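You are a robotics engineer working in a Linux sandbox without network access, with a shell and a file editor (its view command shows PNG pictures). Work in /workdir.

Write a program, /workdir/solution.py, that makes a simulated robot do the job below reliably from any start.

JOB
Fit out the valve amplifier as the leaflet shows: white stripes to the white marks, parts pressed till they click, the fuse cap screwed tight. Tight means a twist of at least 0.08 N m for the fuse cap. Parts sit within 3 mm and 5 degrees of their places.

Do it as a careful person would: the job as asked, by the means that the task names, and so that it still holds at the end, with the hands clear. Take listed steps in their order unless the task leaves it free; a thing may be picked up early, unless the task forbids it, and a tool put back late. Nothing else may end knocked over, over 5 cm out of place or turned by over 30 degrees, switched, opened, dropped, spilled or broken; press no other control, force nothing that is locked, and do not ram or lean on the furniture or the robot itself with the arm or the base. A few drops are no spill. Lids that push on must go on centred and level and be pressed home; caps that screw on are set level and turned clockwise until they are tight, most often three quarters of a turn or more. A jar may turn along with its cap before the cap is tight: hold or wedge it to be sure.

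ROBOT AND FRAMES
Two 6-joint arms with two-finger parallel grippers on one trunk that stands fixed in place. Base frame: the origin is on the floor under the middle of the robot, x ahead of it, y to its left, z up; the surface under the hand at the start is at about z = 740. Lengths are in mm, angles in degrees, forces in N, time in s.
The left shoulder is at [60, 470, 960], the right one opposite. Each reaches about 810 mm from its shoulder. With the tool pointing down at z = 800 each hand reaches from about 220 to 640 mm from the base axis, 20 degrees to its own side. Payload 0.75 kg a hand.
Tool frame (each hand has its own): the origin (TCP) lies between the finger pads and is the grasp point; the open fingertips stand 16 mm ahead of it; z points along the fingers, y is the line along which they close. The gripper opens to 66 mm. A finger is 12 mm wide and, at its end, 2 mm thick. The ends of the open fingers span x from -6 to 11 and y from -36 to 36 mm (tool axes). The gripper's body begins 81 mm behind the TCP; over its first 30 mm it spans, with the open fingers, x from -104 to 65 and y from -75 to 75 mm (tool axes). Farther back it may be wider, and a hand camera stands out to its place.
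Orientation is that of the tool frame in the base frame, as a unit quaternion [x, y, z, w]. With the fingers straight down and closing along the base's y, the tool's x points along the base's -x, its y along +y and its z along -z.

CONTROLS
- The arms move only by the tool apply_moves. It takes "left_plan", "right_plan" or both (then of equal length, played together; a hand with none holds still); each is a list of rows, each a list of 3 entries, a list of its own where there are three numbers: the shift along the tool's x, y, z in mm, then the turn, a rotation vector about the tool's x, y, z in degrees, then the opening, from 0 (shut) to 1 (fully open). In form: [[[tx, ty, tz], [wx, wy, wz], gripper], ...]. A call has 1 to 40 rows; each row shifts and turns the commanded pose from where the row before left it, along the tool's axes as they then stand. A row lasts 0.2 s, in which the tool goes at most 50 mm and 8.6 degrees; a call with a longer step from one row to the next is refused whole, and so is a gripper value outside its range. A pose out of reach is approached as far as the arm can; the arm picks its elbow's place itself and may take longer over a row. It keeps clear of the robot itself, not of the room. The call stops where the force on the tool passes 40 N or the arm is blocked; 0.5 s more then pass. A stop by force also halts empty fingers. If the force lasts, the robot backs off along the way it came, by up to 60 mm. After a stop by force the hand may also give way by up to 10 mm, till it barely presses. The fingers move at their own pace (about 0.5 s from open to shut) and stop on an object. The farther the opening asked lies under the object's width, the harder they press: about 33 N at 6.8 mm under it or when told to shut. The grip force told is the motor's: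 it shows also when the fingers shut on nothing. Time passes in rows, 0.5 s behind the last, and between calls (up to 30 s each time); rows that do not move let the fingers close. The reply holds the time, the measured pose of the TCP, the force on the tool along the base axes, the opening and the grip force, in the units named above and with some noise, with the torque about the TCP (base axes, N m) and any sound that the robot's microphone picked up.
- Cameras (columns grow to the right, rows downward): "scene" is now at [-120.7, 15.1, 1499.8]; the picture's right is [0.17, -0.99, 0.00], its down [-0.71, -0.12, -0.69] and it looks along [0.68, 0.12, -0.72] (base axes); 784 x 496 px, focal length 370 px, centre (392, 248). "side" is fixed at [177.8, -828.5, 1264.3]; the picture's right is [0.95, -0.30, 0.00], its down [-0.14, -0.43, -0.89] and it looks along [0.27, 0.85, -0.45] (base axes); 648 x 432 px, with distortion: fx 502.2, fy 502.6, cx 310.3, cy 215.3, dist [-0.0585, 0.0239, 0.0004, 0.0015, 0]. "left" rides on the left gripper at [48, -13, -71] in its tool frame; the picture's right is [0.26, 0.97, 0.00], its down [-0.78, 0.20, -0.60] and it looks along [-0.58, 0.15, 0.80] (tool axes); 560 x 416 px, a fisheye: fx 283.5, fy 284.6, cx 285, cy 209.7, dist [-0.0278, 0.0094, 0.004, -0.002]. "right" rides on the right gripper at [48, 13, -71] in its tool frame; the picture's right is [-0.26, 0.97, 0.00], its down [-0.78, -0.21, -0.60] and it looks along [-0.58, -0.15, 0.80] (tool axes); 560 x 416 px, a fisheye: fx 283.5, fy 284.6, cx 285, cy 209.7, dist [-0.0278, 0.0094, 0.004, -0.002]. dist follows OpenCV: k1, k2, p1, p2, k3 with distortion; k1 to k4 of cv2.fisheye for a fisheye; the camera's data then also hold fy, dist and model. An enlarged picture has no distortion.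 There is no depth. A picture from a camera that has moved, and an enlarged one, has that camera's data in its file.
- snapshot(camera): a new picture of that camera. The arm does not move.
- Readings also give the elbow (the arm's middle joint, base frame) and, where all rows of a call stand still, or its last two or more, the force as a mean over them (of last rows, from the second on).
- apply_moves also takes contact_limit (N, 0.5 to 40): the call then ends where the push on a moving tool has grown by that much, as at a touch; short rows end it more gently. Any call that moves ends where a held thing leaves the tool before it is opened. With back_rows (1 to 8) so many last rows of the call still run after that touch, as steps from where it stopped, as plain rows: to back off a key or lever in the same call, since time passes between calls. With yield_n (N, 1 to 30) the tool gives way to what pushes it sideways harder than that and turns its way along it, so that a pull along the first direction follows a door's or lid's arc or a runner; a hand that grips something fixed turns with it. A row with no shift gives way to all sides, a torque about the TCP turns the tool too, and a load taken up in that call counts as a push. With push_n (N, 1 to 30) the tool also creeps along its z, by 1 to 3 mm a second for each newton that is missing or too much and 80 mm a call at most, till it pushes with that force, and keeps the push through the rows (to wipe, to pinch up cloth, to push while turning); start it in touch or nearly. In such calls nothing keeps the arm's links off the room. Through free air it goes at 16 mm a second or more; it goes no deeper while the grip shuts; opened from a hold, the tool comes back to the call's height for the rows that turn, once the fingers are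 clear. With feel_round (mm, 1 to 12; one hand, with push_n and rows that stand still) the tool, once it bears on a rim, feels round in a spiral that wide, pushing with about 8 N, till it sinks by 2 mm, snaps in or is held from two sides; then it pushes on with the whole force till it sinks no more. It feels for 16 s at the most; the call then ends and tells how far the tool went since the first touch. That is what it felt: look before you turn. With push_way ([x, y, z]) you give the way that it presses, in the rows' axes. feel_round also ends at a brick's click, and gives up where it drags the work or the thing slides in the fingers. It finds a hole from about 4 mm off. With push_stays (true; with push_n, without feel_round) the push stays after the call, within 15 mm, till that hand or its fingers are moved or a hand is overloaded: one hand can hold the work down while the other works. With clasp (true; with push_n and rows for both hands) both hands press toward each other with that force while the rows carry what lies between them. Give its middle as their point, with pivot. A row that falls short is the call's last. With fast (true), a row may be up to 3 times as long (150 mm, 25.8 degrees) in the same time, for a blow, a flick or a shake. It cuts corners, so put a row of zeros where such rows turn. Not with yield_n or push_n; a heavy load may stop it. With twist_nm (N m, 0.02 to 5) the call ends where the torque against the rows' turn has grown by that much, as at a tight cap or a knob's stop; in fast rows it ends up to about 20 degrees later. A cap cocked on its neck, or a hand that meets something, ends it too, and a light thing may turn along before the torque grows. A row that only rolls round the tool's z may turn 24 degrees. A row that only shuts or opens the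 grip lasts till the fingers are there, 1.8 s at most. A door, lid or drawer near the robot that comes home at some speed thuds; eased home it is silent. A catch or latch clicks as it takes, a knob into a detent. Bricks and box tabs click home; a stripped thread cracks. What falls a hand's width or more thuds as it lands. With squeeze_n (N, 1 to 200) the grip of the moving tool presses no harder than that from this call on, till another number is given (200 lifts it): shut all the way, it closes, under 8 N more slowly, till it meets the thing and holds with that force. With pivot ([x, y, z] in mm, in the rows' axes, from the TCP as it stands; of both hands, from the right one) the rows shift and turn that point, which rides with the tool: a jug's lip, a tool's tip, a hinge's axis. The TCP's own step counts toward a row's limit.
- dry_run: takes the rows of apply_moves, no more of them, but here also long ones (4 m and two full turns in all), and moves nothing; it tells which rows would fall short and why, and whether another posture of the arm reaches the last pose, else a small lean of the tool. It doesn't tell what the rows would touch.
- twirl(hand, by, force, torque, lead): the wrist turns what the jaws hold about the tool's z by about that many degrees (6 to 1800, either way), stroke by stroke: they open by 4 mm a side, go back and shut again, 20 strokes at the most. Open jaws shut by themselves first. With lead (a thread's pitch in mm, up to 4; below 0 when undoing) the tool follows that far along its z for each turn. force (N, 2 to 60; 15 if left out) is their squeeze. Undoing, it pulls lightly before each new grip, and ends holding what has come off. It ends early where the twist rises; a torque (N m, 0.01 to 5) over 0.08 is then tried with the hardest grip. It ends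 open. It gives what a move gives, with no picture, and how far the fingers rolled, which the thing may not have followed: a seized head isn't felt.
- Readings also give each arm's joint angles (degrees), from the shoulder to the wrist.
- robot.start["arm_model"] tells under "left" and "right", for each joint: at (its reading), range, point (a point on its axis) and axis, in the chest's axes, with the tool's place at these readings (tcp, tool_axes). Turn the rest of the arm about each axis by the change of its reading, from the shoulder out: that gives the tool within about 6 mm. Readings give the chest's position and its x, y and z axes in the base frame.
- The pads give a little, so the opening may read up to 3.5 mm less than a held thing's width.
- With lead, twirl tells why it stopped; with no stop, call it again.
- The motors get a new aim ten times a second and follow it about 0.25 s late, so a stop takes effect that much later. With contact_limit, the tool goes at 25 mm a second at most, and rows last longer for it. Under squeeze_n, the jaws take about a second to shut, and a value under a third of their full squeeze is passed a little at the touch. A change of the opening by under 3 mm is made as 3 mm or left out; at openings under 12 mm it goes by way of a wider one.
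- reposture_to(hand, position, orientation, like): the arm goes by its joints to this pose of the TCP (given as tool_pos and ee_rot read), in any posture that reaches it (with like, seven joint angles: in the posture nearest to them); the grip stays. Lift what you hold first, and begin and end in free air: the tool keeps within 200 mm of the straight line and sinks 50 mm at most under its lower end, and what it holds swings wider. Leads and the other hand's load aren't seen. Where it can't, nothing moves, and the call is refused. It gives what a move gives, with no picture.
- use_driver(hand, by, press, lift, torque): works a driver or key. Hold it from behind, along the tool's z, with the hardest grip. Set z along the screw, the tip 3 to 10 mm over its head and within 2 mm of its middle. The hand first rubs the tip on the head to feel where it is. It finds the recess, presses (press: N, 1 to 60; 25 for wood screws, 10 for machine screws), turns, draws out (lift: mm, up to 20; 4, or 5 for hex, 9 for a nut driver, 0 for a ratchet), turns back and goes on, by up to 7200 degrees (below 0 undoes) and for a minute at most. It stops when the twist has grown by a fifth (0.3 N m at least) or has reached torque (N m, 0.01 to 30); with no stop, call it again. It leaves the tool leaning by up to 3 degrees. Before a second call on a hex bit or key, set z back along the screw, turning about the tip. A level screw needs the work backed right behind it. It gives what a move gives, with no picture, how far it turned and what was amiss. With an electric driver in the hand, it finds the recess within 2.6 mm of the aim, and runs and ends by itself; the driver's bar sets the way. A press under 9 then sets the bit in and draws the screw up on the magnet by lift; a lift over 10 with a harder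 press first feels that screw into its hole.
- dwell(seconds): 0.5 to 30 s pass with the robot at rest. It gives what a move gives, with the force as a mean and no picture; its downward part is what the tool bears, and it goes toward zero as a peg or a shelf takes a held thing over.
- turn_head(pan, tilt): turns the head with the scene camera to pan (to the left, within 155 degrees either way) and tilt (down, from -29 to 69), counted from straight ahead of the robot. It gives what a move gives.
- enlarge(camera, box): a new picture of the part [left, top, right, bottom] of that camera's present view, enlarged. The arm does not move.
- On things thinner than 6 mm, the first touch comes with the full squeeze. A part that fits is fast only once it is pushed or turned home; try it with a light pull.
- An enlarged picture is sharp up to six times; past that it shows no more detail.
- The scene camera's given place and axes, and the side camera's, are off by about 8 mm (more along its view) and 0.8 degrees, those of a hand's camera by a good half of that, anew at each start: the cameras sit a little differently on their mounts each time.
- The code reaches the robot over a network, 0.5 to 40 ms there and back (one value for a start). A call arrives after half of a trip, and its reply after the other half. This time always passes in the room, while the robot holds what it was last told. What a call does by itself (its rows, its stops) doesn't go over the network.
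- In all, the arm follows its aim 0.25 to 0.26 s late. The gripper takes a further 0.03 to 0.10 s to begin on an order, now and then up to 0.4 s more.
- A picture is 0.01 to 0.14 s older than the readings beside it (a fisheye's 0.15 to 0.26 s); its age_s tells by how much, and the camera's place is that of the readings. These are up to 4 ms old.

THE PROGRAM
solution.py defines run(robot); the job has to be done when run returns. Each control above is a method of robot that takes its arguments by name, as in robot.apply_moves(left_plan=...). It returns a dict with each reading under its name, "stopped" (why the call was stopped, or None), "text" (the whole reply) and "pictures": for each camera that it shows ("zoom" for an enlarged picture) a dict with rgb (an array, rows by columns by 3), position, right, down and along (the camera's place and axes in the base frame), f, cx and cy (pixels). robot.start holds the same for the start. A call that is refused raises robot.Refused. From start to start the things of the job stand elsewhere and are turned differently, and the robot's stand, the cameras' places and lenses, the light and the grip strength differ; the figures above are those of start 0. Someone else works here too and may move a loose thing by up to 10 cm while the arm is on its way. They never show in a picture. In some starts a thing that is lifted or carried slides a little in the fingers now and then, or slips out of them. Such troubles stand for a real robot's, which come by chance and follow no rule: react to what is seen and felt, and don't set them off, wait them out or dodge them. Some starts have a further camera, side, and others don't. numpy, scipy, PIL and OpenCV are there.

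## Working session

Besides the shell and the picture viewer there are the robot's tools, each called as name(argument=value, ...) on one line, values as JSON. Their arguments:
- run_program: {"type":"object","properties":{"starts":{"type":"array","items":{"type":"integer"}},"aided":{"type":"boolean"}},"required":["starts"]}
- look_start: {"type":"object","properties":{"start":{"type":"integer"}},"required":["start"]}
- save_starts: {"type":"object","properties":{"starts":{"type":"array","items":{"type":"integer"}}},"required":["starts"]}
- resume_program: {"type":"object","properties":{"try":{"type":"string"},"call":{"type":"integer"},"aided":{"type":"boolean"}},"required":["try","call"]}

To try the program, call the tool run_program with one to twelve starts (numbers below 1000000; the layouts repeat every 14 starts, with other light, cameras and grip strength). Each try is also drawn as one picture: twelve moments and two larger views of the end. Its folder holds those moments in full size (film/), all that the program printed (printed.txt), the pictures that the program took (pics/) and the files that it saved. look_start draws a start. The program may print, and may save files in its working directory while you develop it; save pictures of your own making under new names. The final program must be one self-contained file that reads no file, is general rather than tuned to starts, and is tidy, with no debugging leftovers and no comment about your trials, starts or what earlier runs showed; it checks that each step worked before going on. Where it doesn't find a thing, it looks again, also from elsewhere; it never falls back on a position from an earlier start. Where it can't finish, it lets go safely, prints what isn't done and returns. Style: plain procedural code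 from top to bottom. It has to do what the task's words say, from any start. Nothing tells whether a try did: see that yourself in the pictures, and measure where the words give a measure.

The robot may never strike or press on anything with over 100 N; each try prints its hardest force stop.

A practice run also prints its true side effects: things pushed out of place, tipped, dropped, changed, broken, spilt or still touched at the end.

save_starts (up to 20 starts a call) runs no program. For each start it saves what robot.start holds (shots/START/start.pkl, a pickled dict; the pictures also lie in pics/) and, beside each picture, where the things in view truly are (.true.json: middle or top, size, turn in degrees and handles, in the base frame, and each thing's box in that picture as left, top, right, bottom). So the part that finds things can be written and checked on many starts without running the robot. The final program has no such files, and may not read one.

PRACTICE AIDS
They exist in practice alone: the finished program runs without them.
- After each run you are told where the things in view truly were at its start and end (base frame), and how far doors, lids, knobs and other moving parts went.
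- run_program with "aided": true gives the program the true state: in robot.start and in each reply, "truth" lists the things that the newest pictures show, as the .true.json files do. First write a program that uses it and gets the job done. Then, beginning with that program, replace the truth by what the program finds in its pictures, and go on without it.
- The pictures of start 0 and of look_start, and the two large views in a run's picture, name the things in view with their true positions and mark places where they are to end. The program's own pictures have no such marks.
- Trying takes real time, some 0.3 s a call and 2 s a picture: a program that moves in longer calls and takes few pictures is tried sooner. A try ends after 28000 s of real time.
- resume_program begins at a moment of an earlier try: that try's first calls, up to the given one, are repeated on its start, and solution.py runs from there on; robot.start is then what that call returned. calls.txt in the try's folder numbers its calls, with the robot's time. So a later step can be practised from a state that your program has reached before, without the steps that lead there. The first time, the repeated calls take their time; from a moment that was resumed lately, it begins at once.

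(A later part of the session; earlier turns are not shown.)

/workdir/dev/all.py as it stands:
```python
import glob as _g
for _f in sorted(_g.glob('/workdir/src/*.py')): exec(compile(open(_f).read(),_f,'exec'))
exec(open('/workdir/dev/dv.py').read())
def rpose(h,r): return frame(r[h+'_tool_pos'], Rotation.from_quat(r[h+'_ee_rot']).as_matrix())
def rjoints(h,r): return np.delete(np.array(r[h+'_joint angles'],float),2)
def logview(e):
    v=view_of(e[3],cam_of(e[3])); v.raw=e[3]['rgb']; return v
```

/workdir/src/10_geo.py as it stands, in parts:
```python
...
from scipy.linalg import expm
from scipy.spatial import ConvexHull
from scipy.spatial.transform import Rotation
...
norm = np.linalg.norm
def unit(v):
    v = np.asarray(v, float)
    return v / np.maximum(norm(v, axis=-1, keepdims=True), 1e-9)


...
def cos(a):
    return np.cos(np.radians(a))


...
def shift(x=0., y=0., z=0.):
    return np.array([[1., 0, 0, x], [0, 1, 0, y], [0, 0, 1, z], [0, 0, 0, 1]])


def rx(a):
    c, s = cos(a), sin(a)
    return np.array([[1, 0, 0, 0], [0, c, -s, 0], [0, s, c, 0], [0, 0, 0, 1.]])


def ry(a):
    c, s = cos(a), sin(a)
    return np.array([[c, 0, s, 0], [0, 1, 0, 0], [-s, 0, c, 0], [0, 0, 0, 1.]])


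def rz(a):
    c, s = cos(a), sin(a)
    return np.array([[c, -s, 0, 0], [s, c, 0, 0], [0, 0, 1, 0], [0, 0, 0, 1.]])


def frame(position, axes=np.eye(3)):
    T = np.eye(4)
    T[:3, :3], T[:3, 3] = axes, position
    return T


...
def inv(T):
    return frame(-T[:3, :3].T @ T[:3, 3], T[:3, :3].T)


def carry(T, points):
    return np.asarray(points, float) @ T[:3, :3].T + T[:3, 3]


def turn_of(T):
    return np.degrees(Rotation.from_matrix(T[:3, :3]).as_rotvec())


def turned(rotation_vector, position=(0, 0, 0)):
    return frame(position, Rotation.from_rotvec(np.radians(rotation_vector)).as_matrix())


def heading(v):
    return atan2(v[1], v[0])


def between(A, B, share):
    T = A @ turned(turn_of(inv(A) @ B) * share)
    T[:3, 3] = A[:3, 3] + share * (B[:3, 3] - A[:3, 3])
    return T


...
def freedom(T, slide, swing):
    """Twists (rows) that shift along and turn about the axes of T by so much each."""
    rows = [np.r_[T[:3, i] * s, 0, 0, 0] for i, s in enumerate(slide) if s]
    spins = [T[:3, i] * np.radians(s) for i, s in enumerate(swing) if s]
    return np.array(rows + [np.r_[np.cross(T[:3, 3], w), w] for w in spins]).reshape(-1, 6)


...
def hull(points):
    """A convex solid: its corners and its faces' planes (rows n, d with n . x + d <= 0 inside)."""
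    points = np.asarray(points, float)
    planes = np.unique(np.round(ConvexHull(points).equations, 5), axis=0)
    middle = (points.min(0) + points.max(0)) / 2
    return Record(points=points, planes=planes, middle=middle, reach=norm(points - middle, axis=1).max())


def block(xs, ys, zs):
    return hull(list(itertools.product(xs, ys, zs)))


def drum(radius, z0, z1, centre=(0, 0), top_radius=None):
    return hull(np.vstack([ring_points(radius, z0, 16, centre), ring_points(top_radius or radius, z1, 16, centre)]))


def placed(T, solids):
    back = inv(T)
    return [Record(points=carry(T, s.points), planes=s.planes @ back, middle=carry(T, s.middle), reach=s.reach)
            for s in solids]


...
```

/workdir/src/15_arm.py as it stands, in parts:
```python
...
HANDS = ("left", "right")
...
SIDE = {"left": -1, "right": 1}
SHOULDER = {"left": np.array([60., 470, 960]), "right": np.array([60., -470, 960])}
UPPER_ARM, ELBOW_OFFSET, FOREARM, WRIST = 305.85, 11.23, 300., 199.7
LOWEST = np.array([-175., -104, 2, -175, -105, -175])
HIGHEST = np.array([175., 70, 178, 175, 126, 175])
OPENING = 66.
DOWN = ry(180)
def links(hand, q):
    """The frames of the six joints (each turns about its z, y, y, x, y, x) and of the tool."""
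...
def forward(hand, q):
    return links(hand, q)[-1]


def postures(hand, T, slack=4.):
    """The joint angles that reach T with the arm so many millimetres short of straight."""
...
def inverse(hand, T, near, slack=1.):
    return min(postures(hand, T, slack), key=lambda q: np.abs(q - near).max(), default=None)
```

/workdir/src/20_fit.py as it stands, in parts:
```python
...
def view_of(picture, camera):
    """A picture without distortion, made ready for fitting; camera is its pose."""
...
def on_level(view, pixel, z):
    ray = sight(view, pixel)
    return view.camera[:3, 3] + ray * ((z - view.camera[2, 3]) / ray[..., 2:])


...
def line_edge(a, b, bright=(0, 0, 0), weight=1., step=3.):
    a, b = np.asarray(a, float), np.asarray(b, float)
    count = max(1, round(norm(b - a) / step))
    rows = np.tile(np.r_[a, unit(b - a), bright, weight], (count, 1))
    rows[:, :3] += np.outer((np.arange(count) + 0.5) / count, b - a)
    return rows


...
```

View /workdir/view/a.png

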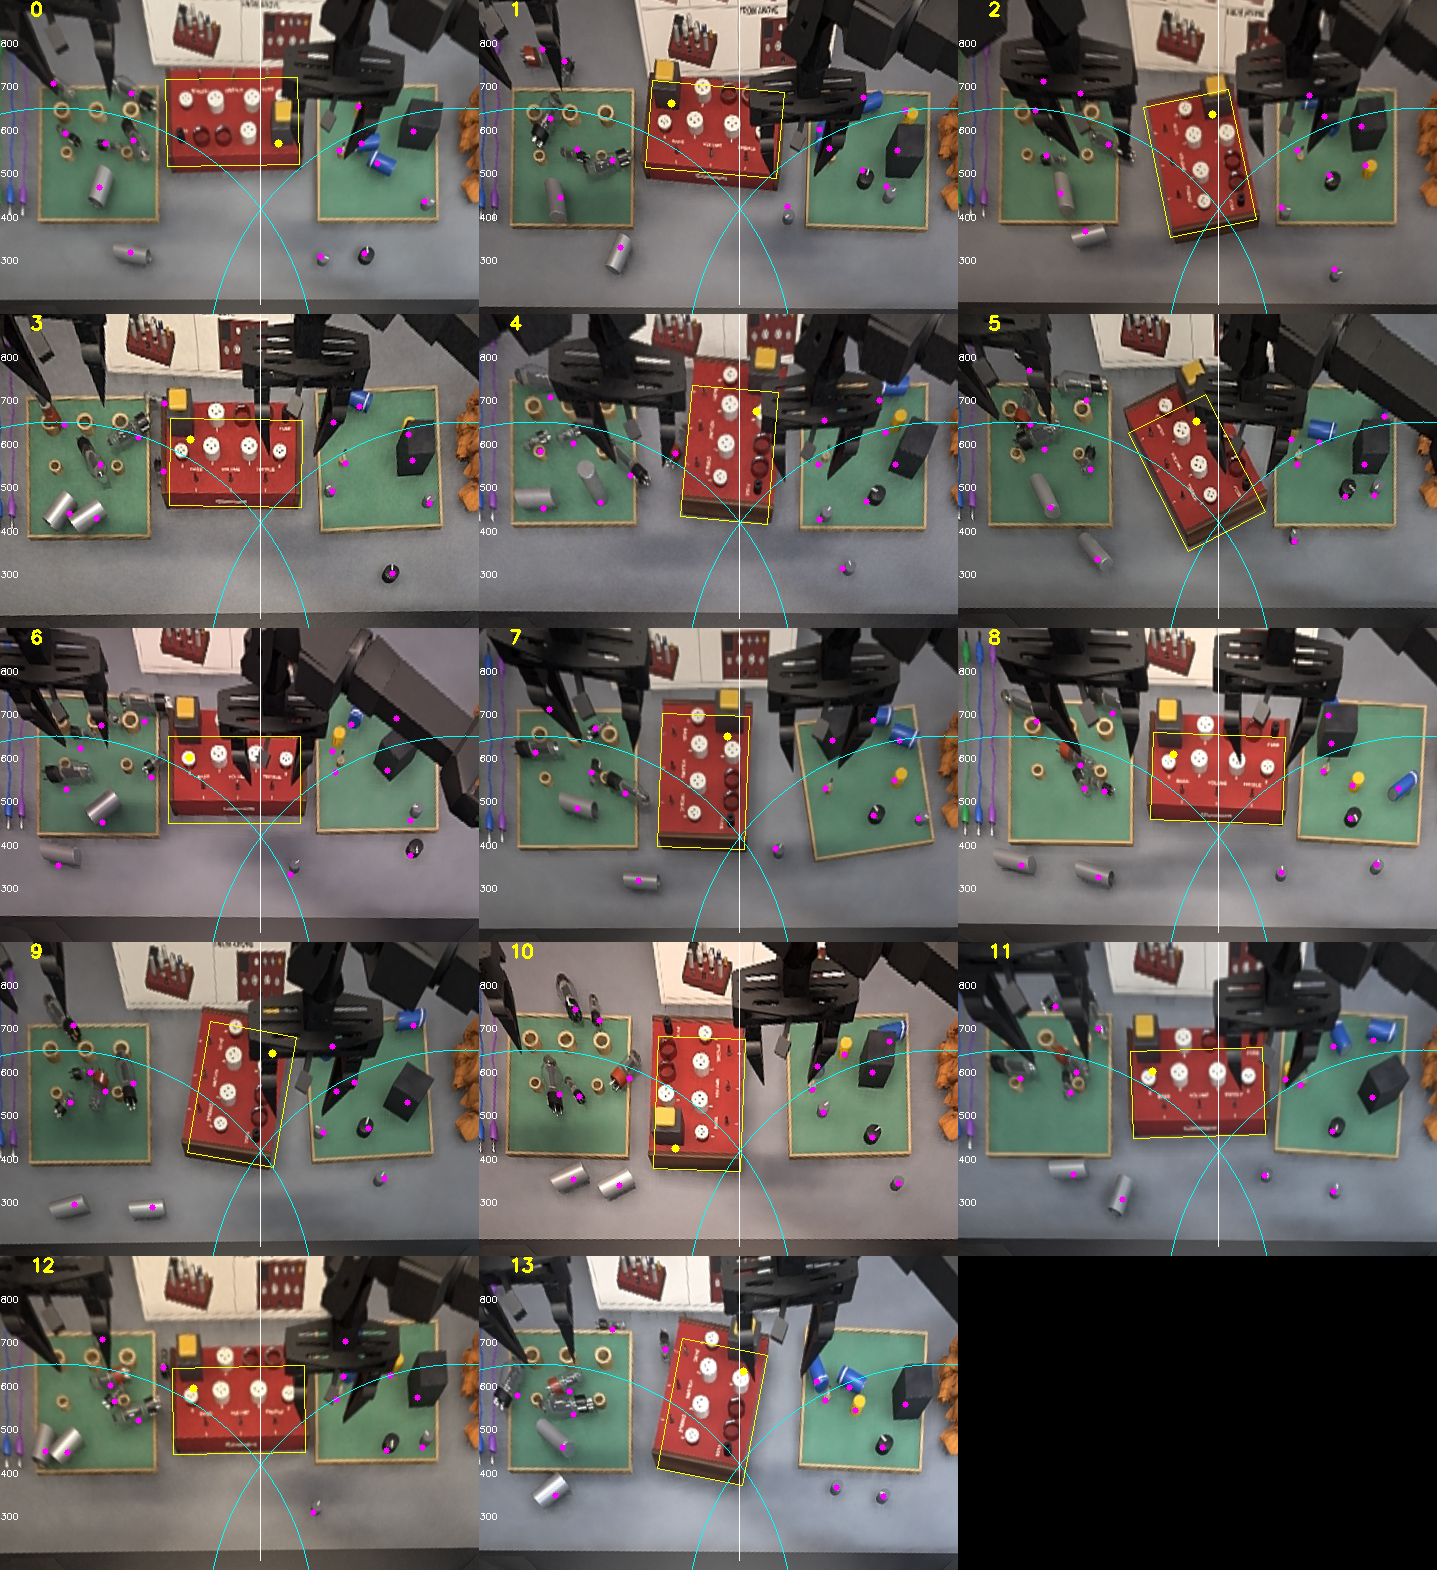

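```bash
cd /workdir; python - <<'E'
s=open('src/15_arm.py').read()
s+='''

def jacobian(hand, q, point=(0, 0, 0)):
    """Rows, one a joint: how a point of the tool moves (metres a radian) and how the tool turns."""
    frames = links(hand, q)
    axes = np.array([F[:3, i] for F, i in zip(frames, (2, 1, 1, 0, 1, 0))])
    axes[[0, 3, 5]] *= SIDE[hand]
    levers = carry(frames[-1], point) - np.array([F[:3, 3] for F in frames[:6]])
    return np.hstack([np.cross(axes, levers) / 1000, axes])


def shoulder_load(hand, q):
    """The torque (N m) of the arm's weight about the shoulder."""
    frames = links(hand, q)
    return sum(weight * carry(inv(frames[0]), frames[i][:3, 3])[0] for i, weight in ((2, 7.9), (4, 7.5), (6, 3))) / 1000


def lead(hand, q, way):
    """How far the motors' aims have to be ahead for the joints to move in these ways (+1, -1)."""
    load = shoulder_load(hand, q)
    sag = np.array([0, 0.72 - 0.185 * load, 0.05, 0, -0.1, 0])
    return sag + way * np.array([0.1, 0.4 + 0.069 * load, 0.42, 0.18, 0.2, 0.15])
'''
s=s.replace("OPENING = 66.","STIFFNESS = np.array([0.75, 4.6, 4.0, 0.17, 0.65, 0.18])     # N m a degree\nOPENING = 66.")
open('src/15_arm.py','w').write(s)
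E
cat > src/35_hand.py <<'E'


# ---------------------------------------------------------------------------------------------
# The hand, in the tool frame
# ---------------------------------------------------------------------------------------------
MOUNT = {"left": turned([-31.14, -23.95, 72.41], [48, -12.7, -71]),
         "right": turned([-25.69, -33.34, 100.74], [48, 12.7, -71])}
FINGER = np.array([(16.5, -1, 9, 0, 1.5), (0, -6.8, 12.5, 1.5, 7), (-26, -16, 18, 4, 17.5),
                   (-42, -22, 25, 4, 26), (-72, -26, 26, 3, 26)])           # z, x from, x to, y from, y to
PAD_X = 3.5
PALM = {hand: [block((-24, 24), (-75, 75), (-96, -72)), block((-28, 25), (-21, 21), (-135, -96)),
               block((-108, -28), (-23, 23), (-138, -96)), drum(35, -200, -135),
               block((40, 66), (SIDE[hand] * 13 - 13, SIDE[hand] * 13 + 13), (-90, -64))] for hand in HANDS}
FINGER_SOLIDS = {s: hull([(x, s * y, row[0]) for row in FINGER for x in row[1:3] for y in row[3:]]) for s in (-1, 1)}


def finger_solids(width):
    return [placed(shift(y=s * width / 2), [solid])[0] for s, solid in FINGER_SOLIDS.items()]


def finger_edges(width):
    """The fingers' outlines as the hand's own camera sees them."""
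    rows = []
    for s in (-1, 1):
        edges = [((9.45, 1.5, 14), (14.6, 11, -10), (0, 1, 1), 1)]
        if width > 18:
            edges += [((-1.9, 0.16, 14), (-15.85, 3.9, -26), (-1, -0.3, 0), 1),
                      ((-1, 0.25, 16.1), (7, -0.45, 17.2), (0, -1, 1), 2)]
        for a, b, bright, weight in edges:
            a, b = (np.array([a, b]) + [0, width / 2, 0]) * [1, s, 1]
            rows.append(line_edge(a, b, np.multiply(bright, [1, s, 1]), weight, 1.5))
    return np.vstack(rows)
E
cat > src/40_move.py <<'E'


# ---------------------------------------------------------------------------------------------
# Moving. Joint angles and poses are true ones (readings plus the calibrated offsets); the
# motors' aims run ahead of them by what friction, sag and a wanted push take up.
# ---------------------------------------------------------------------------------------------
state = Record()
arms = {}


class Trouble(Exception):
    """A step did not work."""


def note(reply):
    """Keep what a reply tells about the arms."""
    state.reading = reply
    state.heard += [line for line in reply["text"].splitlines() if line.startswith("sound")]
    for hand, arm in arms.items():
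        q = np.delete(np.array(reply[hand + "_joint angles"], float), 2)
        miss = reply[hand + "_tool_pos"] - forward(hand, q)[:3, 3]
        slopes = np.radians(1000 * jacobian(hand, q)[:, :3])
        arm.motors = q + slopes @ np.linalg.solve(slopes.T @ slopes + 4 * np.eye(3), miss)
        arm.width = reply[hand + "_gripper_width"]
    return reply


def true_joints(hand, motors, offsets):
    load = shoulder_load(hand, motors)
    return motors + offsets[:6] + [0, offsets[6] * (load - 6), 0, 0, 0, 0]


def joints(hand):
    return true_joints(hand, arms[hand].motors, arms[hand].offsets)


def tool(hand):
    return forward(hand, joints(hand))


def reset_aim(hand):
    """Set the motors' aim, which a stop leaves unknown, to where the arm stands."""
    arm = arms[hand]
    arm.aim, arm.way = forward(hand, arm.motors + lead(hand, arm.motors, 0)), np.zeros(6)
    note(state.robot.reposture_to(hand=hand, position=arm.aim[:3, 3].tolist(),
                                  orientation=Rotation.from_matrix(arm.aim[:3, :3]).as_quat().tolist(),
                                  like=np.insert(arm.motors, 2, 0).tolist()))


def rows_to(arm, aim):
    """Rows from the arm's present aim to a new one, rounded as the robot rounds them."""
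    start, rows = arm.aim, []
    step = inv(start) @ aim
    count = int(max(norm(step[:3, 3]) / 49, norm(turn_of(step)) / 8.5)) + 1
    for i in range(count):
        step = inv(arm.aim) @ between(start, aim, (i + 1) / count)
        slide, turn = np.round(step[:3, 3], 1), np.round(turn_of(step), 2)
        arm.aim = arm.aim @ turned(turn, slide)
        rows.append([slide.tolist(), turn.tolist(), arm.opening / OPENING])
    return rows


def rows_along(hand, path, pushes=None):
    """Rows that take the joints along the path; pushes (rows of N m) are for the motors to add."""
    arm, rows = arms[hand], []
    last = joints(hand)
    for i, q in enumerate(path):
        arm.way = np.where(np.abs(q - last) > 0.02, np.sign(q - last), arm.way)
        motors = 2 * q - true_joints(hand, q, arm.offsets)
        motors += lead(hand, motors, arm.way) + arm.trim[(arm.way > 0).astype(int), range(6)]
        if pushes is not None:
            motors += pushes[i] / STIFFNESS
        rows += rows_to(arm, forward(hand, np.clip(motors, LOWEST + 1, HIGHEST - 1)))
        last = q
    return rows


def play(plans, rest=1, **options):
    """Send the hands' rows, with so many rows of rest behind them."""
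    length = max(len(rows) for rows in plans.values()) + rest
    for hand, rows in plans.items():
        rows += [[[0, 0, 0], [0, 0, 0], arms[hand].opening / OPENING]] * (length - len(rows))
    for first in range(0, length, 40):
        reply = note(state.robot.apply_moves(**{hand + "_plan": rows[first:first + 40]
                                                for hand, rows in plans.items()}, **options))
        if reply["stopped"]:
            for hand in plans:
                reset_aim(hand)
            raise Trouble(f"a move was stopped ({reply['stopped']})")


def follow(paths, rest=1):
    """Move through free air along the hands' paths, and learn from where the joints come to rest."""
    before = {hand: joints(hand) for hand in paths}
    play({hand: rows_along(hand, path) for hand, path in paths.items()}, rest)
    for hand, path in paths.items():
        arm, short = arms[hand], path[-1] - joints(hand)
        moved = np.abs(path[-1] - before[hand]) > 0.03
        if rest and np.abs(short).max() < 2.5:
            arm.trim *= 1 if np.abs(path[-1] - before[hand]).max() < 15 else 0.6
            arm.trim[(arm.way > 0).astype(int), range(6)] += 0.5 * short * moved
            arm.trim = np.clip(arm.trim, -0.8, 0.8)


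def paced(hand, corners, speed=40., spin=7.5):
    """Joint angles, one a row, along straight pieces in joint space, easing off at the end."""
    fine = np.vstack([np.linspace(a, b, int(np.abs(b - a).max() / 3) + 2)[:-1]
                      for a, b in zip(corners, corners[1:])] + [corners[-1]])
    poses = [forward(hand, q) for q in fine]
    steps = [inv(a) @ b for a, b in zip(poses, poses[1:])]
    rows = np.cumsum([0] + [max(norm(s[:3, 3]) / speed, norm(turn_of(s)) / spin, 1e-6) for s in steps])
    marks = np.linspace(0, rows[-1], int(rows[-1]) + 2)[1:]
    if rows[-1] > 2:
        marks = np.r_[0.4, np.linspace(0.4, rows[-1] - 0.3, int(rows[-1]) + 1)[1:], rows[-1]]
    return np.column_stack([np.interp(marks, rows, fine[:, j]) for j in range(6)])


def line(hand, A, B, near, step=8.):
    """Joint angles along the straight way of the tool from A to B, or None where it is out of reach."""
    count = int(max(norm(B[:3, 3] - A[:3, 3]) / step, norm(turn_of(inv(A) @ B)) / 6)) + 1
    path = []
    for i in range(count):
        q = inverse(hand, between(A, B, (i + 1) / count), near)
        if q is None or np.abs(q - near).max() > 45:
            return None
        path.append(q)
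        near = q
    return path


def straight(hand, T, step=12., rest=1):
    """Move the tool straight to T, by so many millimetres a row."""
    path = line(hand, tool(hand), T, joints(hand), step)
    if path is None:
        raise Trouble("a place is out of reach")
    follow({hand: path}, rest)


def settle_at(hand, T, point=(0, 0, 0), within=0.8, tries=5):
    """Correct the tool's pose till a point of it is that near its place."""
    for _ in range(tries):
        now = tool(hand)
        if norm(carry(now, point) - carry(T, point)) < within and norm(turn_of(inv(now) @ T)) < 1:
            break
        straight(hand, T)


def grip(hand, opening, **options):
    arms[hand].opening = float(np.clip(opening, 0, OPENING))
    play({hand: []}, 1, **options)
    return arms[hand].width
E
cat > src/45_look.py <<'E'


# ---------------------------------------------------------------------------------------------
# Looking, and calibrating the arms and cameras on the chassis and the fingers
# ---------------------------------------------------------------------------------------------
def told_pose(picture):
    u, _, vt = np.linalg.svd(np.column_stack([picture["right"], picture["down"], picture["along"]]))
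    return frame(picture["position"], u @ vt)


def camera_pose(camera):
    return state.head if camera == "scene" else tool(camera) @ arms[camera].mount


def hand_solids(hand, T, width):
    return placed(T, PALM[hand] + finger_solids(width))


def look(camera, points):
    """An enlarged picture that takes in the points."""
    lens = state.lenses[camera]
    q = carry(inv(camera_pose(camera)), points)
    if camera == "scene":
        flat = q[:, :2] / np.maximum(q[:, 2:], 1)
    else:
        off_axis = np.arctan2(norm(q[:, :2], axis=1), q[:, 2])[:, None]
        flat = unit(q[:, :2]) * off_axis * (1 + lens["dist"][0] * off_axis ** 2)
    size = np.array(lens["rgb"].shape[1::-1])
    pixels = np.clip(flat * lens["f"] + [lens["cx"], lens["cy"]], 0, size)
    shape = size if camera == "scene" else np.array([400, 400])
    half = shape / 2 * np.clip((np.ptp(pixels, axis=0) / shape).max(), 1 / 6, 1)
    middle = np.clip((pixels.min(0) + pixels.max(0)) / 2, half, size - half)
    box = np.round(np.r_[middle - half, middle + half]).astype(int).tolist()
    view = view_of(state.robot.enlarge(camera=camera, box=box)["pictures"]["zoom"], camera_pose(camera))
    for hand, arm in arms.items():
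        solids = hand_solids(hand, tool(hand), arm.width)
        view.covers += solids[-2:] if hand == camera else solids + forearm_solids(hand, joints(hand))
    return view


def forearm_solids(hand, q):
    frames = links(hand, q)
    return placed(frames[2] @ ry(90), [FOREARM_SOLID]) + placed(frames[1], [UPPER_ARM_SOLID])


FOREARM_SOLID, UPPER_ARM_SOLID = drum(38, -30, FOREARM + 30), drum(45, 0, UPPER_ARM)


def ball(centre, radius):
    return centre + radius * np.vstack([np.eye(3), -np.eye(3)])


def camera_sighting(view, outline, T, slide, swing, tries):
    """The camera's pose in the frame of a known thing that is about at T, with weights for it."""
    scale = np.array([slide] * 3 + [swing] * 3)
    found = fit([view], outline, T, freedom(view.camera, scale[:3], scale[3:]), tries)
    again = fit([view], outline, found.pose, freedom(view.camera, 3 * scale[:3], 3 * scale[3:]), 0)
    doubt = again.spread * np.outer(3 * scale, 3 * scale) + np.diag([0.3] * 3 + [0.08] * 3) ** 2
    return Record(camera=inv(again.pose) @ view.camera, score=again.score, support=again.support,
                  weights=np.linalg.cholesky(np.linalg.inv(doubt)).T)


def solve_calibration():
    """The joints' offsets, the cameras' mounts and the chassis' place that agree best with the sightings."""
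    spread = np.r_[np.tile([1.2, 1, 1, 3, 2.5, 2.5, 0.06, 3.5, 3.5, 6, 0.45, 0.45, 0.45], 2), 30, 30, 5]

    def unpack(x):
        x = x * spread
        mounts = {hand: MOUNT[hand] @ turned(x[13 * i + 10:13 * i + 13], x[13 * i + 7:13 * i + 10])
                  for i, hand in enumerate(HANDS)}
        return dict(zip(HANDS, (x[:7], x[13:20]))), mounts, state.first_chassis @ turned([0, 0, x[28]], [*x[26:28], 0])

    def misfit(x):
        offsets, mounts, chassis = unpack(x)
        rows = [x]
        for hand, motors, seen in state.sightings:
            camera = mounts[hand]
            if motors is not None:
                camera = inv(chassis) @ forward(hand, true_joints(hand, motors, offsets[hand])) @ camera
            miss = inv(seen.camera) @ camera
            rows.append(seen.weights @ np.r_[miss[:3, 3], turn_of(miss)])
        return np.concatenate(rows)

    result = least_squares(misfit, state.calibration, loss="soft_l1", f_scale=2, ftol=1e-4)
    state.calibration = result.x
    offsets, mounts, world.chassis = unpack(result.x)
    for hand, arm in arms.items():
        arm.offsets, arm.mount = offsets[hand], mounts[hand]
    return norm(result.fun[len(spread):].reshape(-1, 6), axis=1)
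E
sed -i 's/^from scipy.spatial import ConvexHull/from scipy.optimize import least_squares\nfrom scipy.spatial import ConvexHull/' src/10_geo.py
cat > dev/x0.py <<'E'

import pickle,time,os,sys
from PIL import Image
np.set_printoptions(precision=2, suppress=True, linewidth=200)
def d6(T): return np.r_[T[:3,3],turn_of(T)]
world=Record()
LOG=[]
def begin(robot):
    state.robot,state.heard=robot,[]
    state.lenses=robot.start['pictures']
    for h in HANDS:
        arms[h]=Record(offsets=np.zeros(7),mount=MOUNT[h],trim=np.zeros((2,6)),way=np.zeros(6),opening=OPENING)
    note(robot.start)
    for h in HANDS: reset_aim(h)
    state.sightings,state.calibration=[],np.zeros(29)
def aimed(h,p,tilt=0,roll=0,az=None,side=0):
    if az is None: az=heading(np.array(p)-SHOULDER[h])
    return shift(*p)@rz(az)@ry(-tilt)@rx(side)@DOWN@rz(roll)
def post(h,T):
    return next((q for q in postures(h,T) if q[4]>10),None)
def jgo(h,T,rest=2):
    q=post(h,T); follow({h:paced(h,[joints(h),q])},rest); say(h,T)
def say(h,T,tag=''):
    r=state.reading; e=tool(h)
    print(tag,h,T[:3,3],'err',e[:3,3]-T[:3,3],turn_of(e@inv(T)),'F',r[h+'_wrist_force'],'w',r[h+'_gripper_width'],'t',r['time'],r['stopped'] or '')
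_follow=follow
def follow(paths,rest=1):
    b={h:(joints(h),arms[h].trim.copy()) for h in paths}; _follow(paths,rest)
    for h in paths: LOG.append((h,b[h][0],paths[h][-1],joints(h),arms[h].way.copy(),b[h][1],rest))
def save(): pickle.dump(LOG,open('log.pkl','wb'))
def park():
    follow({h:paced(h,[joints(h),post(h,aimed(h,[300,-SIDE[h]*400,1030]))]) for h in HANDS})
def find_chassis(view):
    r,g,b=view.rgb.transpose(2,0,1)
    red=((r>1.7*g)&(r>1.7*b)&(r>70)&(g<1.35*b+8)).astype(np.uint8)
    n,lab,st,_=cv2.connectedComponentsWithStats(cv2.morphologyEx(red,cv2.MORPH_OPEN,np.ones((3,3))))
    px=np.argwhere(lab==1+st[1:,4].argmax())[:,::-1]
    (x,y),(w,l),a=cv2.minAreaRect(on_level(view,px,DECK)[:,:2].astype(np.float32))
    res=[]
    for k in range(4):
        T=shift(x+15,y,DECK)@rz(a+90*k); res.append(fit([view],chassis_outline,T,freedom(T,(10,10,0),(0,0,2)),4,2))
    print([round(r.score,2) for r in res])
    r=max(res,key=lambda r:r.support)
    return r.pose
def calibrate():
    park(); note(state.robot.turn_head(pan=2,tilt=47))
    state.head=told_pose(state.robot.snapshot(camera='scene')['pictures']['scene'])
    sv=look('scene',np.array([(x,y,DECK) for x in (360,740) for y in (-150,250)]))
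    state.first_chassis=world.chassis=find_chassis(sv); print('chassis',d6(world.chassis))
    for h in HANDS:
        for w in (66,30):
            grip(h,w); v=look(h,carry(tool(h),[(10,-48,16),(10,48,16),(-20,0,-20),(22,0,16)])); v.covers=[]
            rows=finger_edges(arms[h].width)
            s=camera_sighting(v,lambda e:rows,tool(h),4.5,.4,8); print(h,'fingers',s.score,d6(inv(MOUNT[h])@s.camera))
            state.sightings.append((h,None,s)); solve_calibration()
        grip(h,66)
        for tilt,roll,side,far in ((25,0,0,170),(25,130,0,190),(50,20,25,190),(15,-130,0,190),(40,-30,-30,150)):
            c=world.chassis[:3,3]+[-30,-SIDE[h]*30,0]
            T=aimed(h,c,tilt,roll,None,side)@shift(-25,0,-far)
            while post(h,T) is None: T[:3,3]-=10*unit(T[:3,3]-SHOULDER[h])*[1,1,0]
            jgo(h,T); v=look(h,carry(world.chassis,CHASSIS_SOLIDS[0].points*[1,1,0]))
            s=camera_sighting(v,chassis_outline,world.chassis,8,2.5,6)
            if s.score>.45: state.sightings.append((h,arms[h].motors,s))
            print('  ',round(s.score,2),round(s.support),solve_calibration())
        park()
    for h in HANDS: print(h,arms[h].offsets,d6(inv(MOUNT[h])@arms[h].mount))
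    s=camera_sighting(sv,chassis_outline,world.chassis,8,.7,4); old=state.head; state.head=world.chassis@s.camera
    print('chassis',d6(world.chassis),'head',s.score,d6(inv(old)@state.head))
E
cat > dev/x1.py <<'E'
def run(robot):
    begin(robot); print(state.reading['text'])
    calibrate()
    pickle.dump((arms,world,{k:v for k,v in vars(state).items() if k!='robot'}),open('state.pkl','wb'))
    h='left'; C=world.chassis
    p=carry(C,[-105,52,28]); az=heading(C[:3,1]); az=az if cos(az)>0 else az+180
    T=next(T for t in range(0,60,5) for T in [aimed(h,p,t,0,az)] if post(h,T) is not None and post(h,shift(z=70)@T) is not None)
    jgo(h,shift(z=70)@T); straight(h,T); say(h,T); settle_at(h,T); say(h,T); print('w',grip(h,0))
    for k in range(1,9):
        G=shift(-12*k)@T
        play({h:rows_along(h,line(h,tool(h),G,joints(h),6))}); say(h,G,'drag')
    straight(h,tool(h)); grip(h,66); straight(h,shift(z=70)@tool(h)); park()
    print(state.heard)
    save()
E
cat src/*.py dev/x0.py dev/x1.py > solution.py
```

```text
(no output)
```

run_program(starts=[12])

```text
start 12: the program ran to its end; ended at 107 s after 58 calls; force stops 0; side effects: none; picture: runs/010_start12/film.png
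truly, at the start (base frame, mm): amplifier chassis middle [545.0, 50.0, 789.0], turned -89.0 degrees; fuse middle [570.0, -175.0, 764.0], turned -90.0 degrees; transformer cover middle [574.0, -361.0, 776.0], turned -87.0 degrees; large valve middle [522.0, 281.0, 768.0], turned -152.0 degrees; large valve middle [707.0, 365.0, 768.0], turned 81.0 degrees; brown-based valve middle [602.0, 345.0, 763.0], turned -166.0 degrees; small valve middle [566.0, 336.0, 758.0], turned -133.0 degrees; small valve middle [643.0, 223.0, 750.0], turned -88.0 degrees; valve screen middle [450.0, 496.0, 765.0], turned -104.0 degrees; valve screen middle [448.0, 445.0, 765.0], turned 48.0 degrees; capacitor middle [623.0, -190.0, 763.0], turned 117.0 degrees; capacitor middle [703.0, -195.0, 763.0], turned 152.0 degrees; grey knob middle [311.0, -122.0, 749.0], turned 67.0 degrees; black knob middle [452.0, -289.0, 757.0], turned -94.0 degrees; grey knob middle [460.0, -371.0, 757.0], turned 129.0 degrees; fuse cap middle [625.0, -299.0, 760.0], turned -14.0 degrees
truly, at the end (base frame, mm): amplifier chassis middle [506.0, 72.0, 789.0], turned -75.0 degrees; fuse middle [570.0, -175.0, 764.0], turned -90.0 degrees; transformer cover middle [574.0, -361.0, 776.0], turned -87.0 degrees; large valve middle [517.0, 292.0, 768.0], turned -161.0 degrees; large valve middle [707.0, 365.0, 768.0], turned 81.0 degrees; brown-based valve middle [602.0, 345.0, 763.0], turned -166.0 degrees; small valve middle [566.0, 336.0, 758.0], turned -133.0 degrees; small valve middle [643.0, 226.0, 750.0], turned -95.0 degrees; valve screen middle [450.0, 496.0, 765.0], turned -104.0 degrees; valve screen middle [448.0, 445.0, 765.0], turned 48.0 degrees; capacitor middle [623.0, -190.0, 763.0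], turned 117.0 degrees; capacitor middle [703.0, -195.0, 763.0], turned 152.0 degrees; grey knob middle [311.0, -122.0, 749.0], turned 67.0 degrees; black knob middle [452.0, -289.0, 757.0], turned -94.0 degrees; grey knob middle [460.0, -371.0, 757.0], turned 129.0 degrees; fuse cap middle [625.0, -299.0, 760.0], turned -14.0 degrees
0.898796488713213 [ 3.21  4.62  9.86  0.27 -0.69  0.31]
 right [482.16 -14.79 949.64] err [ -1.35  -0.5  -11.34] [-0.66  0.75  0.02] F [-9.4, -9.3, 0.0] w 65.9 t 44.6 
   0.83 515 [1.13 1.31 0.42 0.79 1.38 1.36 1.71 0.9  1.77 0.19]
 right [466.91 -59.24 950.41] err [-1.06 -1.86 -5.39] [-0.53  0.62 -0.01] F [6.5, 7.4, -1.9] w 65.9 t 50.5 
   0.85 321 [1.12 1.31 0.42 0.8  1.41 1.35 1.71 0.97 1.68 0.36 0.63]
 right [ 504.75 -119.7   911.36] err [-1.18 -0.22  1.14] [-0.05 -0.33  0.15] F [6.8, 2.0, -0.4] w 65.9 t 56.0 
   0.83 481 [1.05 1.32 0.4  0.93 1.68 1.29 1.7  1.02 1.88 0.68 0.79 1.19]
 right [459.43 -10.64 964.37] err [-0.45 -1.28 -7.57] [-0.8   0.6  -0.28] F [-7.5, -7.4, -0.8] w 65.9 t 62.2 
   0.86 461 [1.02 1.33 0.39 1.   1.86 1.25 1.73 0.97 1.8  0.39 0.7  1.44 1.65]
 right [411.91  36.34 893.64] err [-1.35 -0.94 -7.16] [-0.52  0.69  0.23] F [4.5, 13.3, -2.8] w 65.9 t 67.5 
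   0.79 452 [0.99 1.35 0.4  1.08 2.04 1.22 1.78 1.1  1.78 0.58 1.16 1.39 1.72 2.68]
left [-0.36  0.45 -0.39 -0.81  0.88  0.5  -0.02] [ 2.61  4.82  0.12 -0.28  0.48  0.03]
right [ 0.11  0.32 -0.22  1.01 -1.97 -2.45 -0.06] [ 2.58  4.81  9.14  0.23 -0.28  0.15]
chassis [547.87  54.62 785.     0.     0.   -88.8 ] head 0.8477306351133117 [-0.05  0.93 -3.85 -0.01 -0.54  0.23]
 left [597.65 160.69 883.  ] err [-0.86 -3.33 -4.64] [ 0.25  0.43 -0.37] F [-5.9, 3.1, 0.4] w 65.9 t 76.2 
 left [597.65 160.69 813.  ] err [-0.16 -0.51 -0.7 ] [-0.06 -0.17 -0.12] F [1.6, -0.5, 2.6] w 65.9 t 78.2 
 left [597.65 160.69 813.  ] err [ 0.1   0.5  -0.37] [ 0.03  0.07 -0.01] F [1.1, -1.3, -2.3] w 65.9 t 82.8 
w 50.0
drag left [585.65 160.69 813.  ] err [6.91 2.86 0.07] [-0.67 -1.17  0.73] F [11.4, -6.4, 1.4] w 50.0 t 85.6 
drag left [573.65 160.69 813.  ] err [10.48  7.43  0.38] [-0.84 -1.53  2.24] F [20.6, -9.7, -2.8] w 50.0 t 87.1 
drag left [561.65 160.69 813.  ] err [14.74 11.17  0.69] [-1.13 -1.56  3.41] F [26.3, -14.3, -2.0] w 50.0 t 88.6 
drag left [549.65 160.69 813.  ] err [16.53 15.97  1.03] [-1.51 -1.33  5.  ] F [25.8, -13.2, -1.9] w 50.0 t 90.3 
drag left [537.65 160.69 813.  ] err [18.73 20.09  1.41] [-1.76 -1.4   6.32] F [27.1, -11.4, -1.9] w 50.4 t 92.3 
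drag left [525.65 160.69 813.  ] err [23.24 22.96  1.47] [-2.03 -1.43  7.27] F [24.9, -9.1, -2.9] w 50.8 t 94.4 
drag left [513.65 160.69 813.  ] err [25.75 26.33  1.78] [-2.06 -1.46  8.14] F [24.8, -7.6, -1.6] w 50.8 t 96.7 
drag left [501.65 160.69 813.  ] err [25.51 29.61  2.05] [-1.78 -1.38  8.75] F [22.2, -5.0, -8.2] w 51.5 t 99.0 
[]
```

```bash
cd /workdir; head -40 runs/010_start12/printed.txt | cut -c1-200; head -8 runs/010_start12/calls.txt; cat > /tmp/l1.py <<'E'
exec(open('dev/all.py').read())
L=pickle.load(open(sys.argv[1]+'/log.pkl','rb'))
for h,b,t,q,way,trim,rest in L:
    print(h[0],'d',np.round(t-b,1),'err',q-t,'trim',trim[(way>0).astype(int),range(6)],'g %.1f'%shoulder_load(h,q))
E
python /tmp/l1.py runs/010_start12
```

```text
time: 1.5
left_tool_pos: [334.1, 250.8, 1061.4]
left_ee_rot: [0.002, 1.0, 0.005, -0.006]
left_wrist_force: [-0.7, 0.6, 2.8]
left_wrist_torque: [0.04, 0.03, 0.01]
left_gripper_width: 65.9
left_grasp_force: 0.1
left_joint angles: [38.6, -1.0, 0.0, 91.0, 0.0, 90.9, 38.4]
left_elbow: [102.0, 435.9, 1260.9]
right_tool_pos: [336.9, -100.7, 971.0]
right_ee_rot: [-0.002, 1.0, -0.007, -0.005]
right_wrist_force: [2.2, 1.8, 3.1]
right_wrist_torque: [-0.2, 0.07, 0.01]
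right_gripper_width: 65.9
right_grasp_force: 0.1
right_joint angles: [53.1, 22.2, 0.0, 76.3, 0.0, 82.5, 52.9]
right_elbow: [161.0, -335.0, 1215.0]
chest position: [-0.1, 0.1, 960.2]
chest axes: [[1.0, 0.0, 0.0], [0.0, 1.0, 0.0], [0.0, 0.0, 1.0]]
head pan, tilt: [13.2, 50.2]
[np.float64(0.19), np.float64(0.25), np.float64(0.2), np.float64(0.9)]
chassis [549.46  45.46 785.     0.     0.   -88.67]
left fingers 0.8658394319423807 [ 2.58  4.41 -0.11 -0.58  0.51  0.07]
left fingers 0.903049651011379 [ 2.04  5.04  0.54 -0.11  0.86 -0.12]
 left [482.14 107.51 949.64] err [ -1.16   1.7  -10.04] [0.89 1.3  0.29] F [-7.2, 7.1, 0.0] w 65.9 t 12.8 
   0.86 530 [1.04 1.34 0.02]
 left [429.22 128.93 950.41] err [-1.11  1.18 -5.58] [ 0.68  0.19 -0.17] F [8.5, -7.4, -0.9] w 65.9 t 18.2 
   0.9 569 [0.95 1.33 0.2  0.19]
 left [369.9   89.44 911.36] err [-3.39  1.21 -6.97] [ 0.53  0.89 -0.14] F [-0.4, 1.5, 2.3] w 65.9 t 23.7 
   0.83 453 [1.13 1.23 0.45 0.57 0.71]
 left [478.53 138.06 964.37] err [-1.39  0.13 -4.34] [ 0.65  0.55 -0.04] F [-9.6, 6.3, -2.8] w 65.9 t 29.6 
   0.89 321 [1.02 1.32 0.66 0.78 0.85 1.26]
 left [522.98 187.84 893.64] err [-1.2   0.84 -5.69] [0.27 0.74 0.05] F [0.0, 0.8, 3.6] w 65.9 t 34.5 
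   0.85 484 [1.14 1.3  0.43 0.78 1.35 1.37 1.72]
right fingers 0.8611183275571342 [ 2.86  4.32  8.97 -0.07 -0.4   0.13]
right fingers 0.898796488713213 [ 3.21  4.62  9.86  0.27 -0.69  0.31]
 right [482.16 -14.79 949.64] err [ -1.35  -0.5  -11.34] [-0.66  0.75  0.02] F [-9.4, -9.3, 0.0] w 65.9 t 44.6 
   0.83 515 [1.13 1.31 0.42 0.79 1.38 1.36 1.71 0.9  1.77 0.19]
 right [466.91 -59.24 950.41] err [-1.06 -1.86 -5.39] [-0.53  0.62 -0.01] F [6.5, 7.4, -1.9] w 65.9 t 50.5 
   0.85 321 [1.12 1.31 0.42 0.8  1.41 1.35 1.71 0.97 1.68 0.36 0.63]
1 0.8 s reposture_to
2 1.5 s reposture_to
3 4.2 s apply_moves
4 5.3 s turn_head
5 5.4 s snapshot
6 5.4 s enlarge
7 7.5 s apply_moves
8 7.5 s enlarge
l d [-22.4 -19.3  25.5  -0.   -7.1 -38.4] err [-0.18  0.93  0.66 -0.11 -0.5  -0.2 ] trim [0. 0. 0. 0. 0. 0.] g 2.3
r d [-36.9 -42.5  40.2  -0.    1.3 -52.9] err [ 0.25  0.84  0.39  0.01 -0.05  0.3 ] trim [0. 0. 0. 0. 0. 0.] g 2.3
l d [ 24.9  44.7 -37.9   0.  -32.9   0.4] err [-0.08  0.99 -0.07  0.09  0.65  0.2 ] trim [0.   0.   0.   0.   0.25 0.  ] g 6.7
l d [   2.6  -11.1   15.3   -1.    -6.6 -126.7] err [ 0.11  0.36  0.43 -0.45 -0.18  0.11] trim [ 0.04 -0.28 -0.2  -0.05 -0.17  0.06] g 5.7
l d [ 23.8   4.1  15.7 -74.6   0.1 201. ] err [ 0.18  0.38  0.43  0.6  -0.36 -0.15] trim [-0.03 -0.3  -0.33  0.2  -0.01 -0.06] g 5.5
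l d [-29.1   5.9 -38.2  76.8  21.3  52.4] err [ 0.15  0.47 -0.06 -0.21  0.43  0.15] trim [ 0.02 -0.37  0.01  0.    0.    0.04] g 6.7
l d [ -21.5    5.    17.7   59.1  -14.5 -168.7] err [-0.04  0.53  0.11 -0.14  0.04  0.18] trim [-0.06 -0.45 -0.25  0.1   0.1  -0.01] g 6.7
l d [ -0.5 -52.6  26.4 -59.4  31.5  40.9] err [-0.04  0.44  0.67 -0.2  -0.39  0.2 ] trim [-0.02 -0.07 -0.2  -0.07 -0.13 -0.03] g 2.3
r d [-0.2 -0.5 -0.8  0.1 -0.1 -0.2] err [-0.08  0.26  0.43  0.18 -0.24 -0.1 ] trim [-0.13 -0.42  0.    0.    0.   -0.15] g 2.3
r d [ 31.1  59.7 -62.2  -0.2 -22.9   0.3] err [ 0.03  0.74  0.57  0.1  -0.32  0.  ] trim [ 0.    0.   -0.21 -0.09  0.12  0.  ] g 7.8
r d [ -2.3 -10.8  16.7   0.   -5.1 129.9] err [-0.09  0.29  0.33  0.1   0.19 -0.1 ] trim [-0.05 -0.33 -0.12 -0.1   0.23 -0.  ] g 7.0
r d [ -19.9    0.2   20.3   69.2   -9.6 -189.8] err [ 0.05 -0.33  0.35  0.08 -0.12 -0.4 ] trim [ 0.01 -0.34 -0.24 -0.06  0.05 -0.04] g 6.6
r d [ 24.2  16.9 -56.3 -71.1  37.9 -65.1] err [-0.    0.59  0.19 -0.14  0.22  0.27] trim [-0.01 -0.13 -0.15  0.    0.01  0.18] g 8.1
r d [ 18.4  -2.9  29.6 -52.5 -26.  155.4] err [-0.04  0.39  0.32  0.5  -0.31 -0.33] trim [-0.   -0.02 -0.19  0.07  0.05  0.02] g 7.8
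l d [ 0.4  0.  -1.1  0.3  0.2 -0.1] err [-0.12 -0.04  0.42  0.19  0.16 -0.4 ] trim [-0.02 -0.27  0.01  0.08  0.12 -0.06] g 2.2
r d [-51.3 -65.2  49.9  52.7  28.2 -27.4] err [ 0.56  0.2   0.68  0.02 -0.52  0.35] trim [-0.01 -0.21 -0.28 -0.03 -0.06 -0.02] g 2.3
l d [ 16.4  74.  -77.9  -8.8  -9.   35.5] err [ 0.29  1.13 -1.37  0.07  0.72 -0.19] trim [ 0.04 -0.32 -0.2   0.06  0.02 -0.12] g 8.4
l d [ -0.3   2.3   8.2  -0.6 -10.9   1.9] err [ 0.06 -0.1   0.37 -0.06 -0.45  0.03] trim [ 0.   -0.76 -0.27  0.   -0.34  0.03] g 8.4
l d [-0.1  0.1 -0.4  0.1  0.5 -0. ] err [-0.07  0.01  0.67  0.26 -0.36 -0.07] trim [-0.02 -0.71  0.57 -0.01  0.02  0.09] g 8.4
l d [ 0.1 -0.  -0.7 -0.3  0.4  0.1] err [-0.1   0.08  0.52 -0.05  0.1  -0.07] trim [-0.12 -0.71  0.23  0.03  0.2   0.01] g 8.4
l d [ 0.1 -0.1 -0.5  0.1 -0.1  0.1] err [-0.09  0.09  0.28 -0.05 -0.15 -0.07] trim [-0.07 -0.16 -0.03 -0.14 -0.12  0.05] g 8.4
l d [ 0.1 -0.1 -0.3  0.1  0.1  0.1] err [-0.08  0.    0.1  -0.04  0.17 -0.07] trim [-0.03 -0.21 -0.17 -0.11  0.15  0.09] g 8.4
l d [ 0.1 -0.  -0.1  0.  -0.2  0.1] err [-0.05  0.04 -0.02  0.03  0.04 -0.07] trim [ 0.01 -0.21 -0.21 -0.09 -0.04  0.12] g 8.4
l d [ 0. -0.  0. -0. -0. -0.] err [ 0.   -0.16  0.33 -0.1  -0.23  0.3 ] trim [ 0.04 -0.21 -0.46  0.06  0.07  0.09] g 7.2
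l d [ 0.  -5.9 -3.9  1.6  9.6 -2.6] err [ 0.1   0.47 -0.04 -0.08  0.47  0.13] trim [ 0.04 -0.21 -0.21 -0.11  0.07  0.09] g 7.1
l d [-18.4 -54.4  40.5  11.7  25.5 -50.3] err [ 0.36  0.04  0.3  -0.12 -0.24  0.5 ] trim [ 0.01 -0.44 -0.46 -0.07 -0.16  0.02] g 2.2
r d [-0.5  0.1 -1.  -0.1  0.3 -0.2] err [-0.25  0.8   0.24 -0.3   0.32 -0.25] trim [-0.29 -0.13 -0.07 -0.12  0.22 -0.18] g 2.3
```

```bash
cd /workdir; cat > dev/x1.py <<'E'
def run(robot):
    begin(robot)
    calibrate()
    C=world.chassis; G=shift(345,55,DECK)@rz(-90); rel={}
    for h,x in (('left',-105),('right',105)):
        p=carry(C,[x,-18,18.5])
        T=next(T for t in range(0,60,5) for T in [aimed(h,p,t,0)] if post(h,T) is not None and post(h,shift(z=70)@T) is not None)
        T=T@shift(-PAD_X)
        grip(h,45); jgo(h,shift(z=70)@T); straight(h,T); settle_at(h,T); say(h,T); rel[h]=inv(C)@T
    for h in HANDS: print('w',grip(h,0))
    n=5
    for k in range(1,n+1):
        play({h:rows_along(h,line(h,between(C,G,(k-1)/n)@rel[h],between(C,G,k/n)@rel[h],joints(h),8)) for h in HANDS})
        for h in HANDS: say(h,between(C,G,k/n)@rel[h],'drag')
    follow({h:[joints(h)] for h in HANDS})
    for h in HANDS: grip(h,45); straight(h,shift(z=70)@tool(h))
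    park(); LOG.clear()
    rng=np.random.default_rng(0)
    def rnd(h):
        while 1:
            T=aimed(h,[rng.uniform(250,700),-SIDE[h]*rng.uniform(230,450),rng.uniform(920,1000)],rng.uniform(-20,70),rng.uniform(-160,160),None,rng.uniform(-40,40))
            q=post(h,T)
            if q is not None and abs(q[3])<120 and abs(links(h,q)[4][1,3])>200: return q
    for i in range(25):
        for h in HANDS: arms[h].trim[:]=0
        follow({h:paced(h,[joints(h),rnd(h)]) for h in HANDS},2)
        for h in HANDS: arms[h].trim[:]=0
        follow({h:paced(h,[joints(h),np.clip(joints(h)+rng.choice([-1,1],6)*rng.uniform(1,2.5,6),LOWEST+5,HIGHEST-5)],8,1) for h in HANDS},1)
    save()
E
cat src/*.py dev/x0.py dev/x1.py > solution.py
```

```text
(no output)
```

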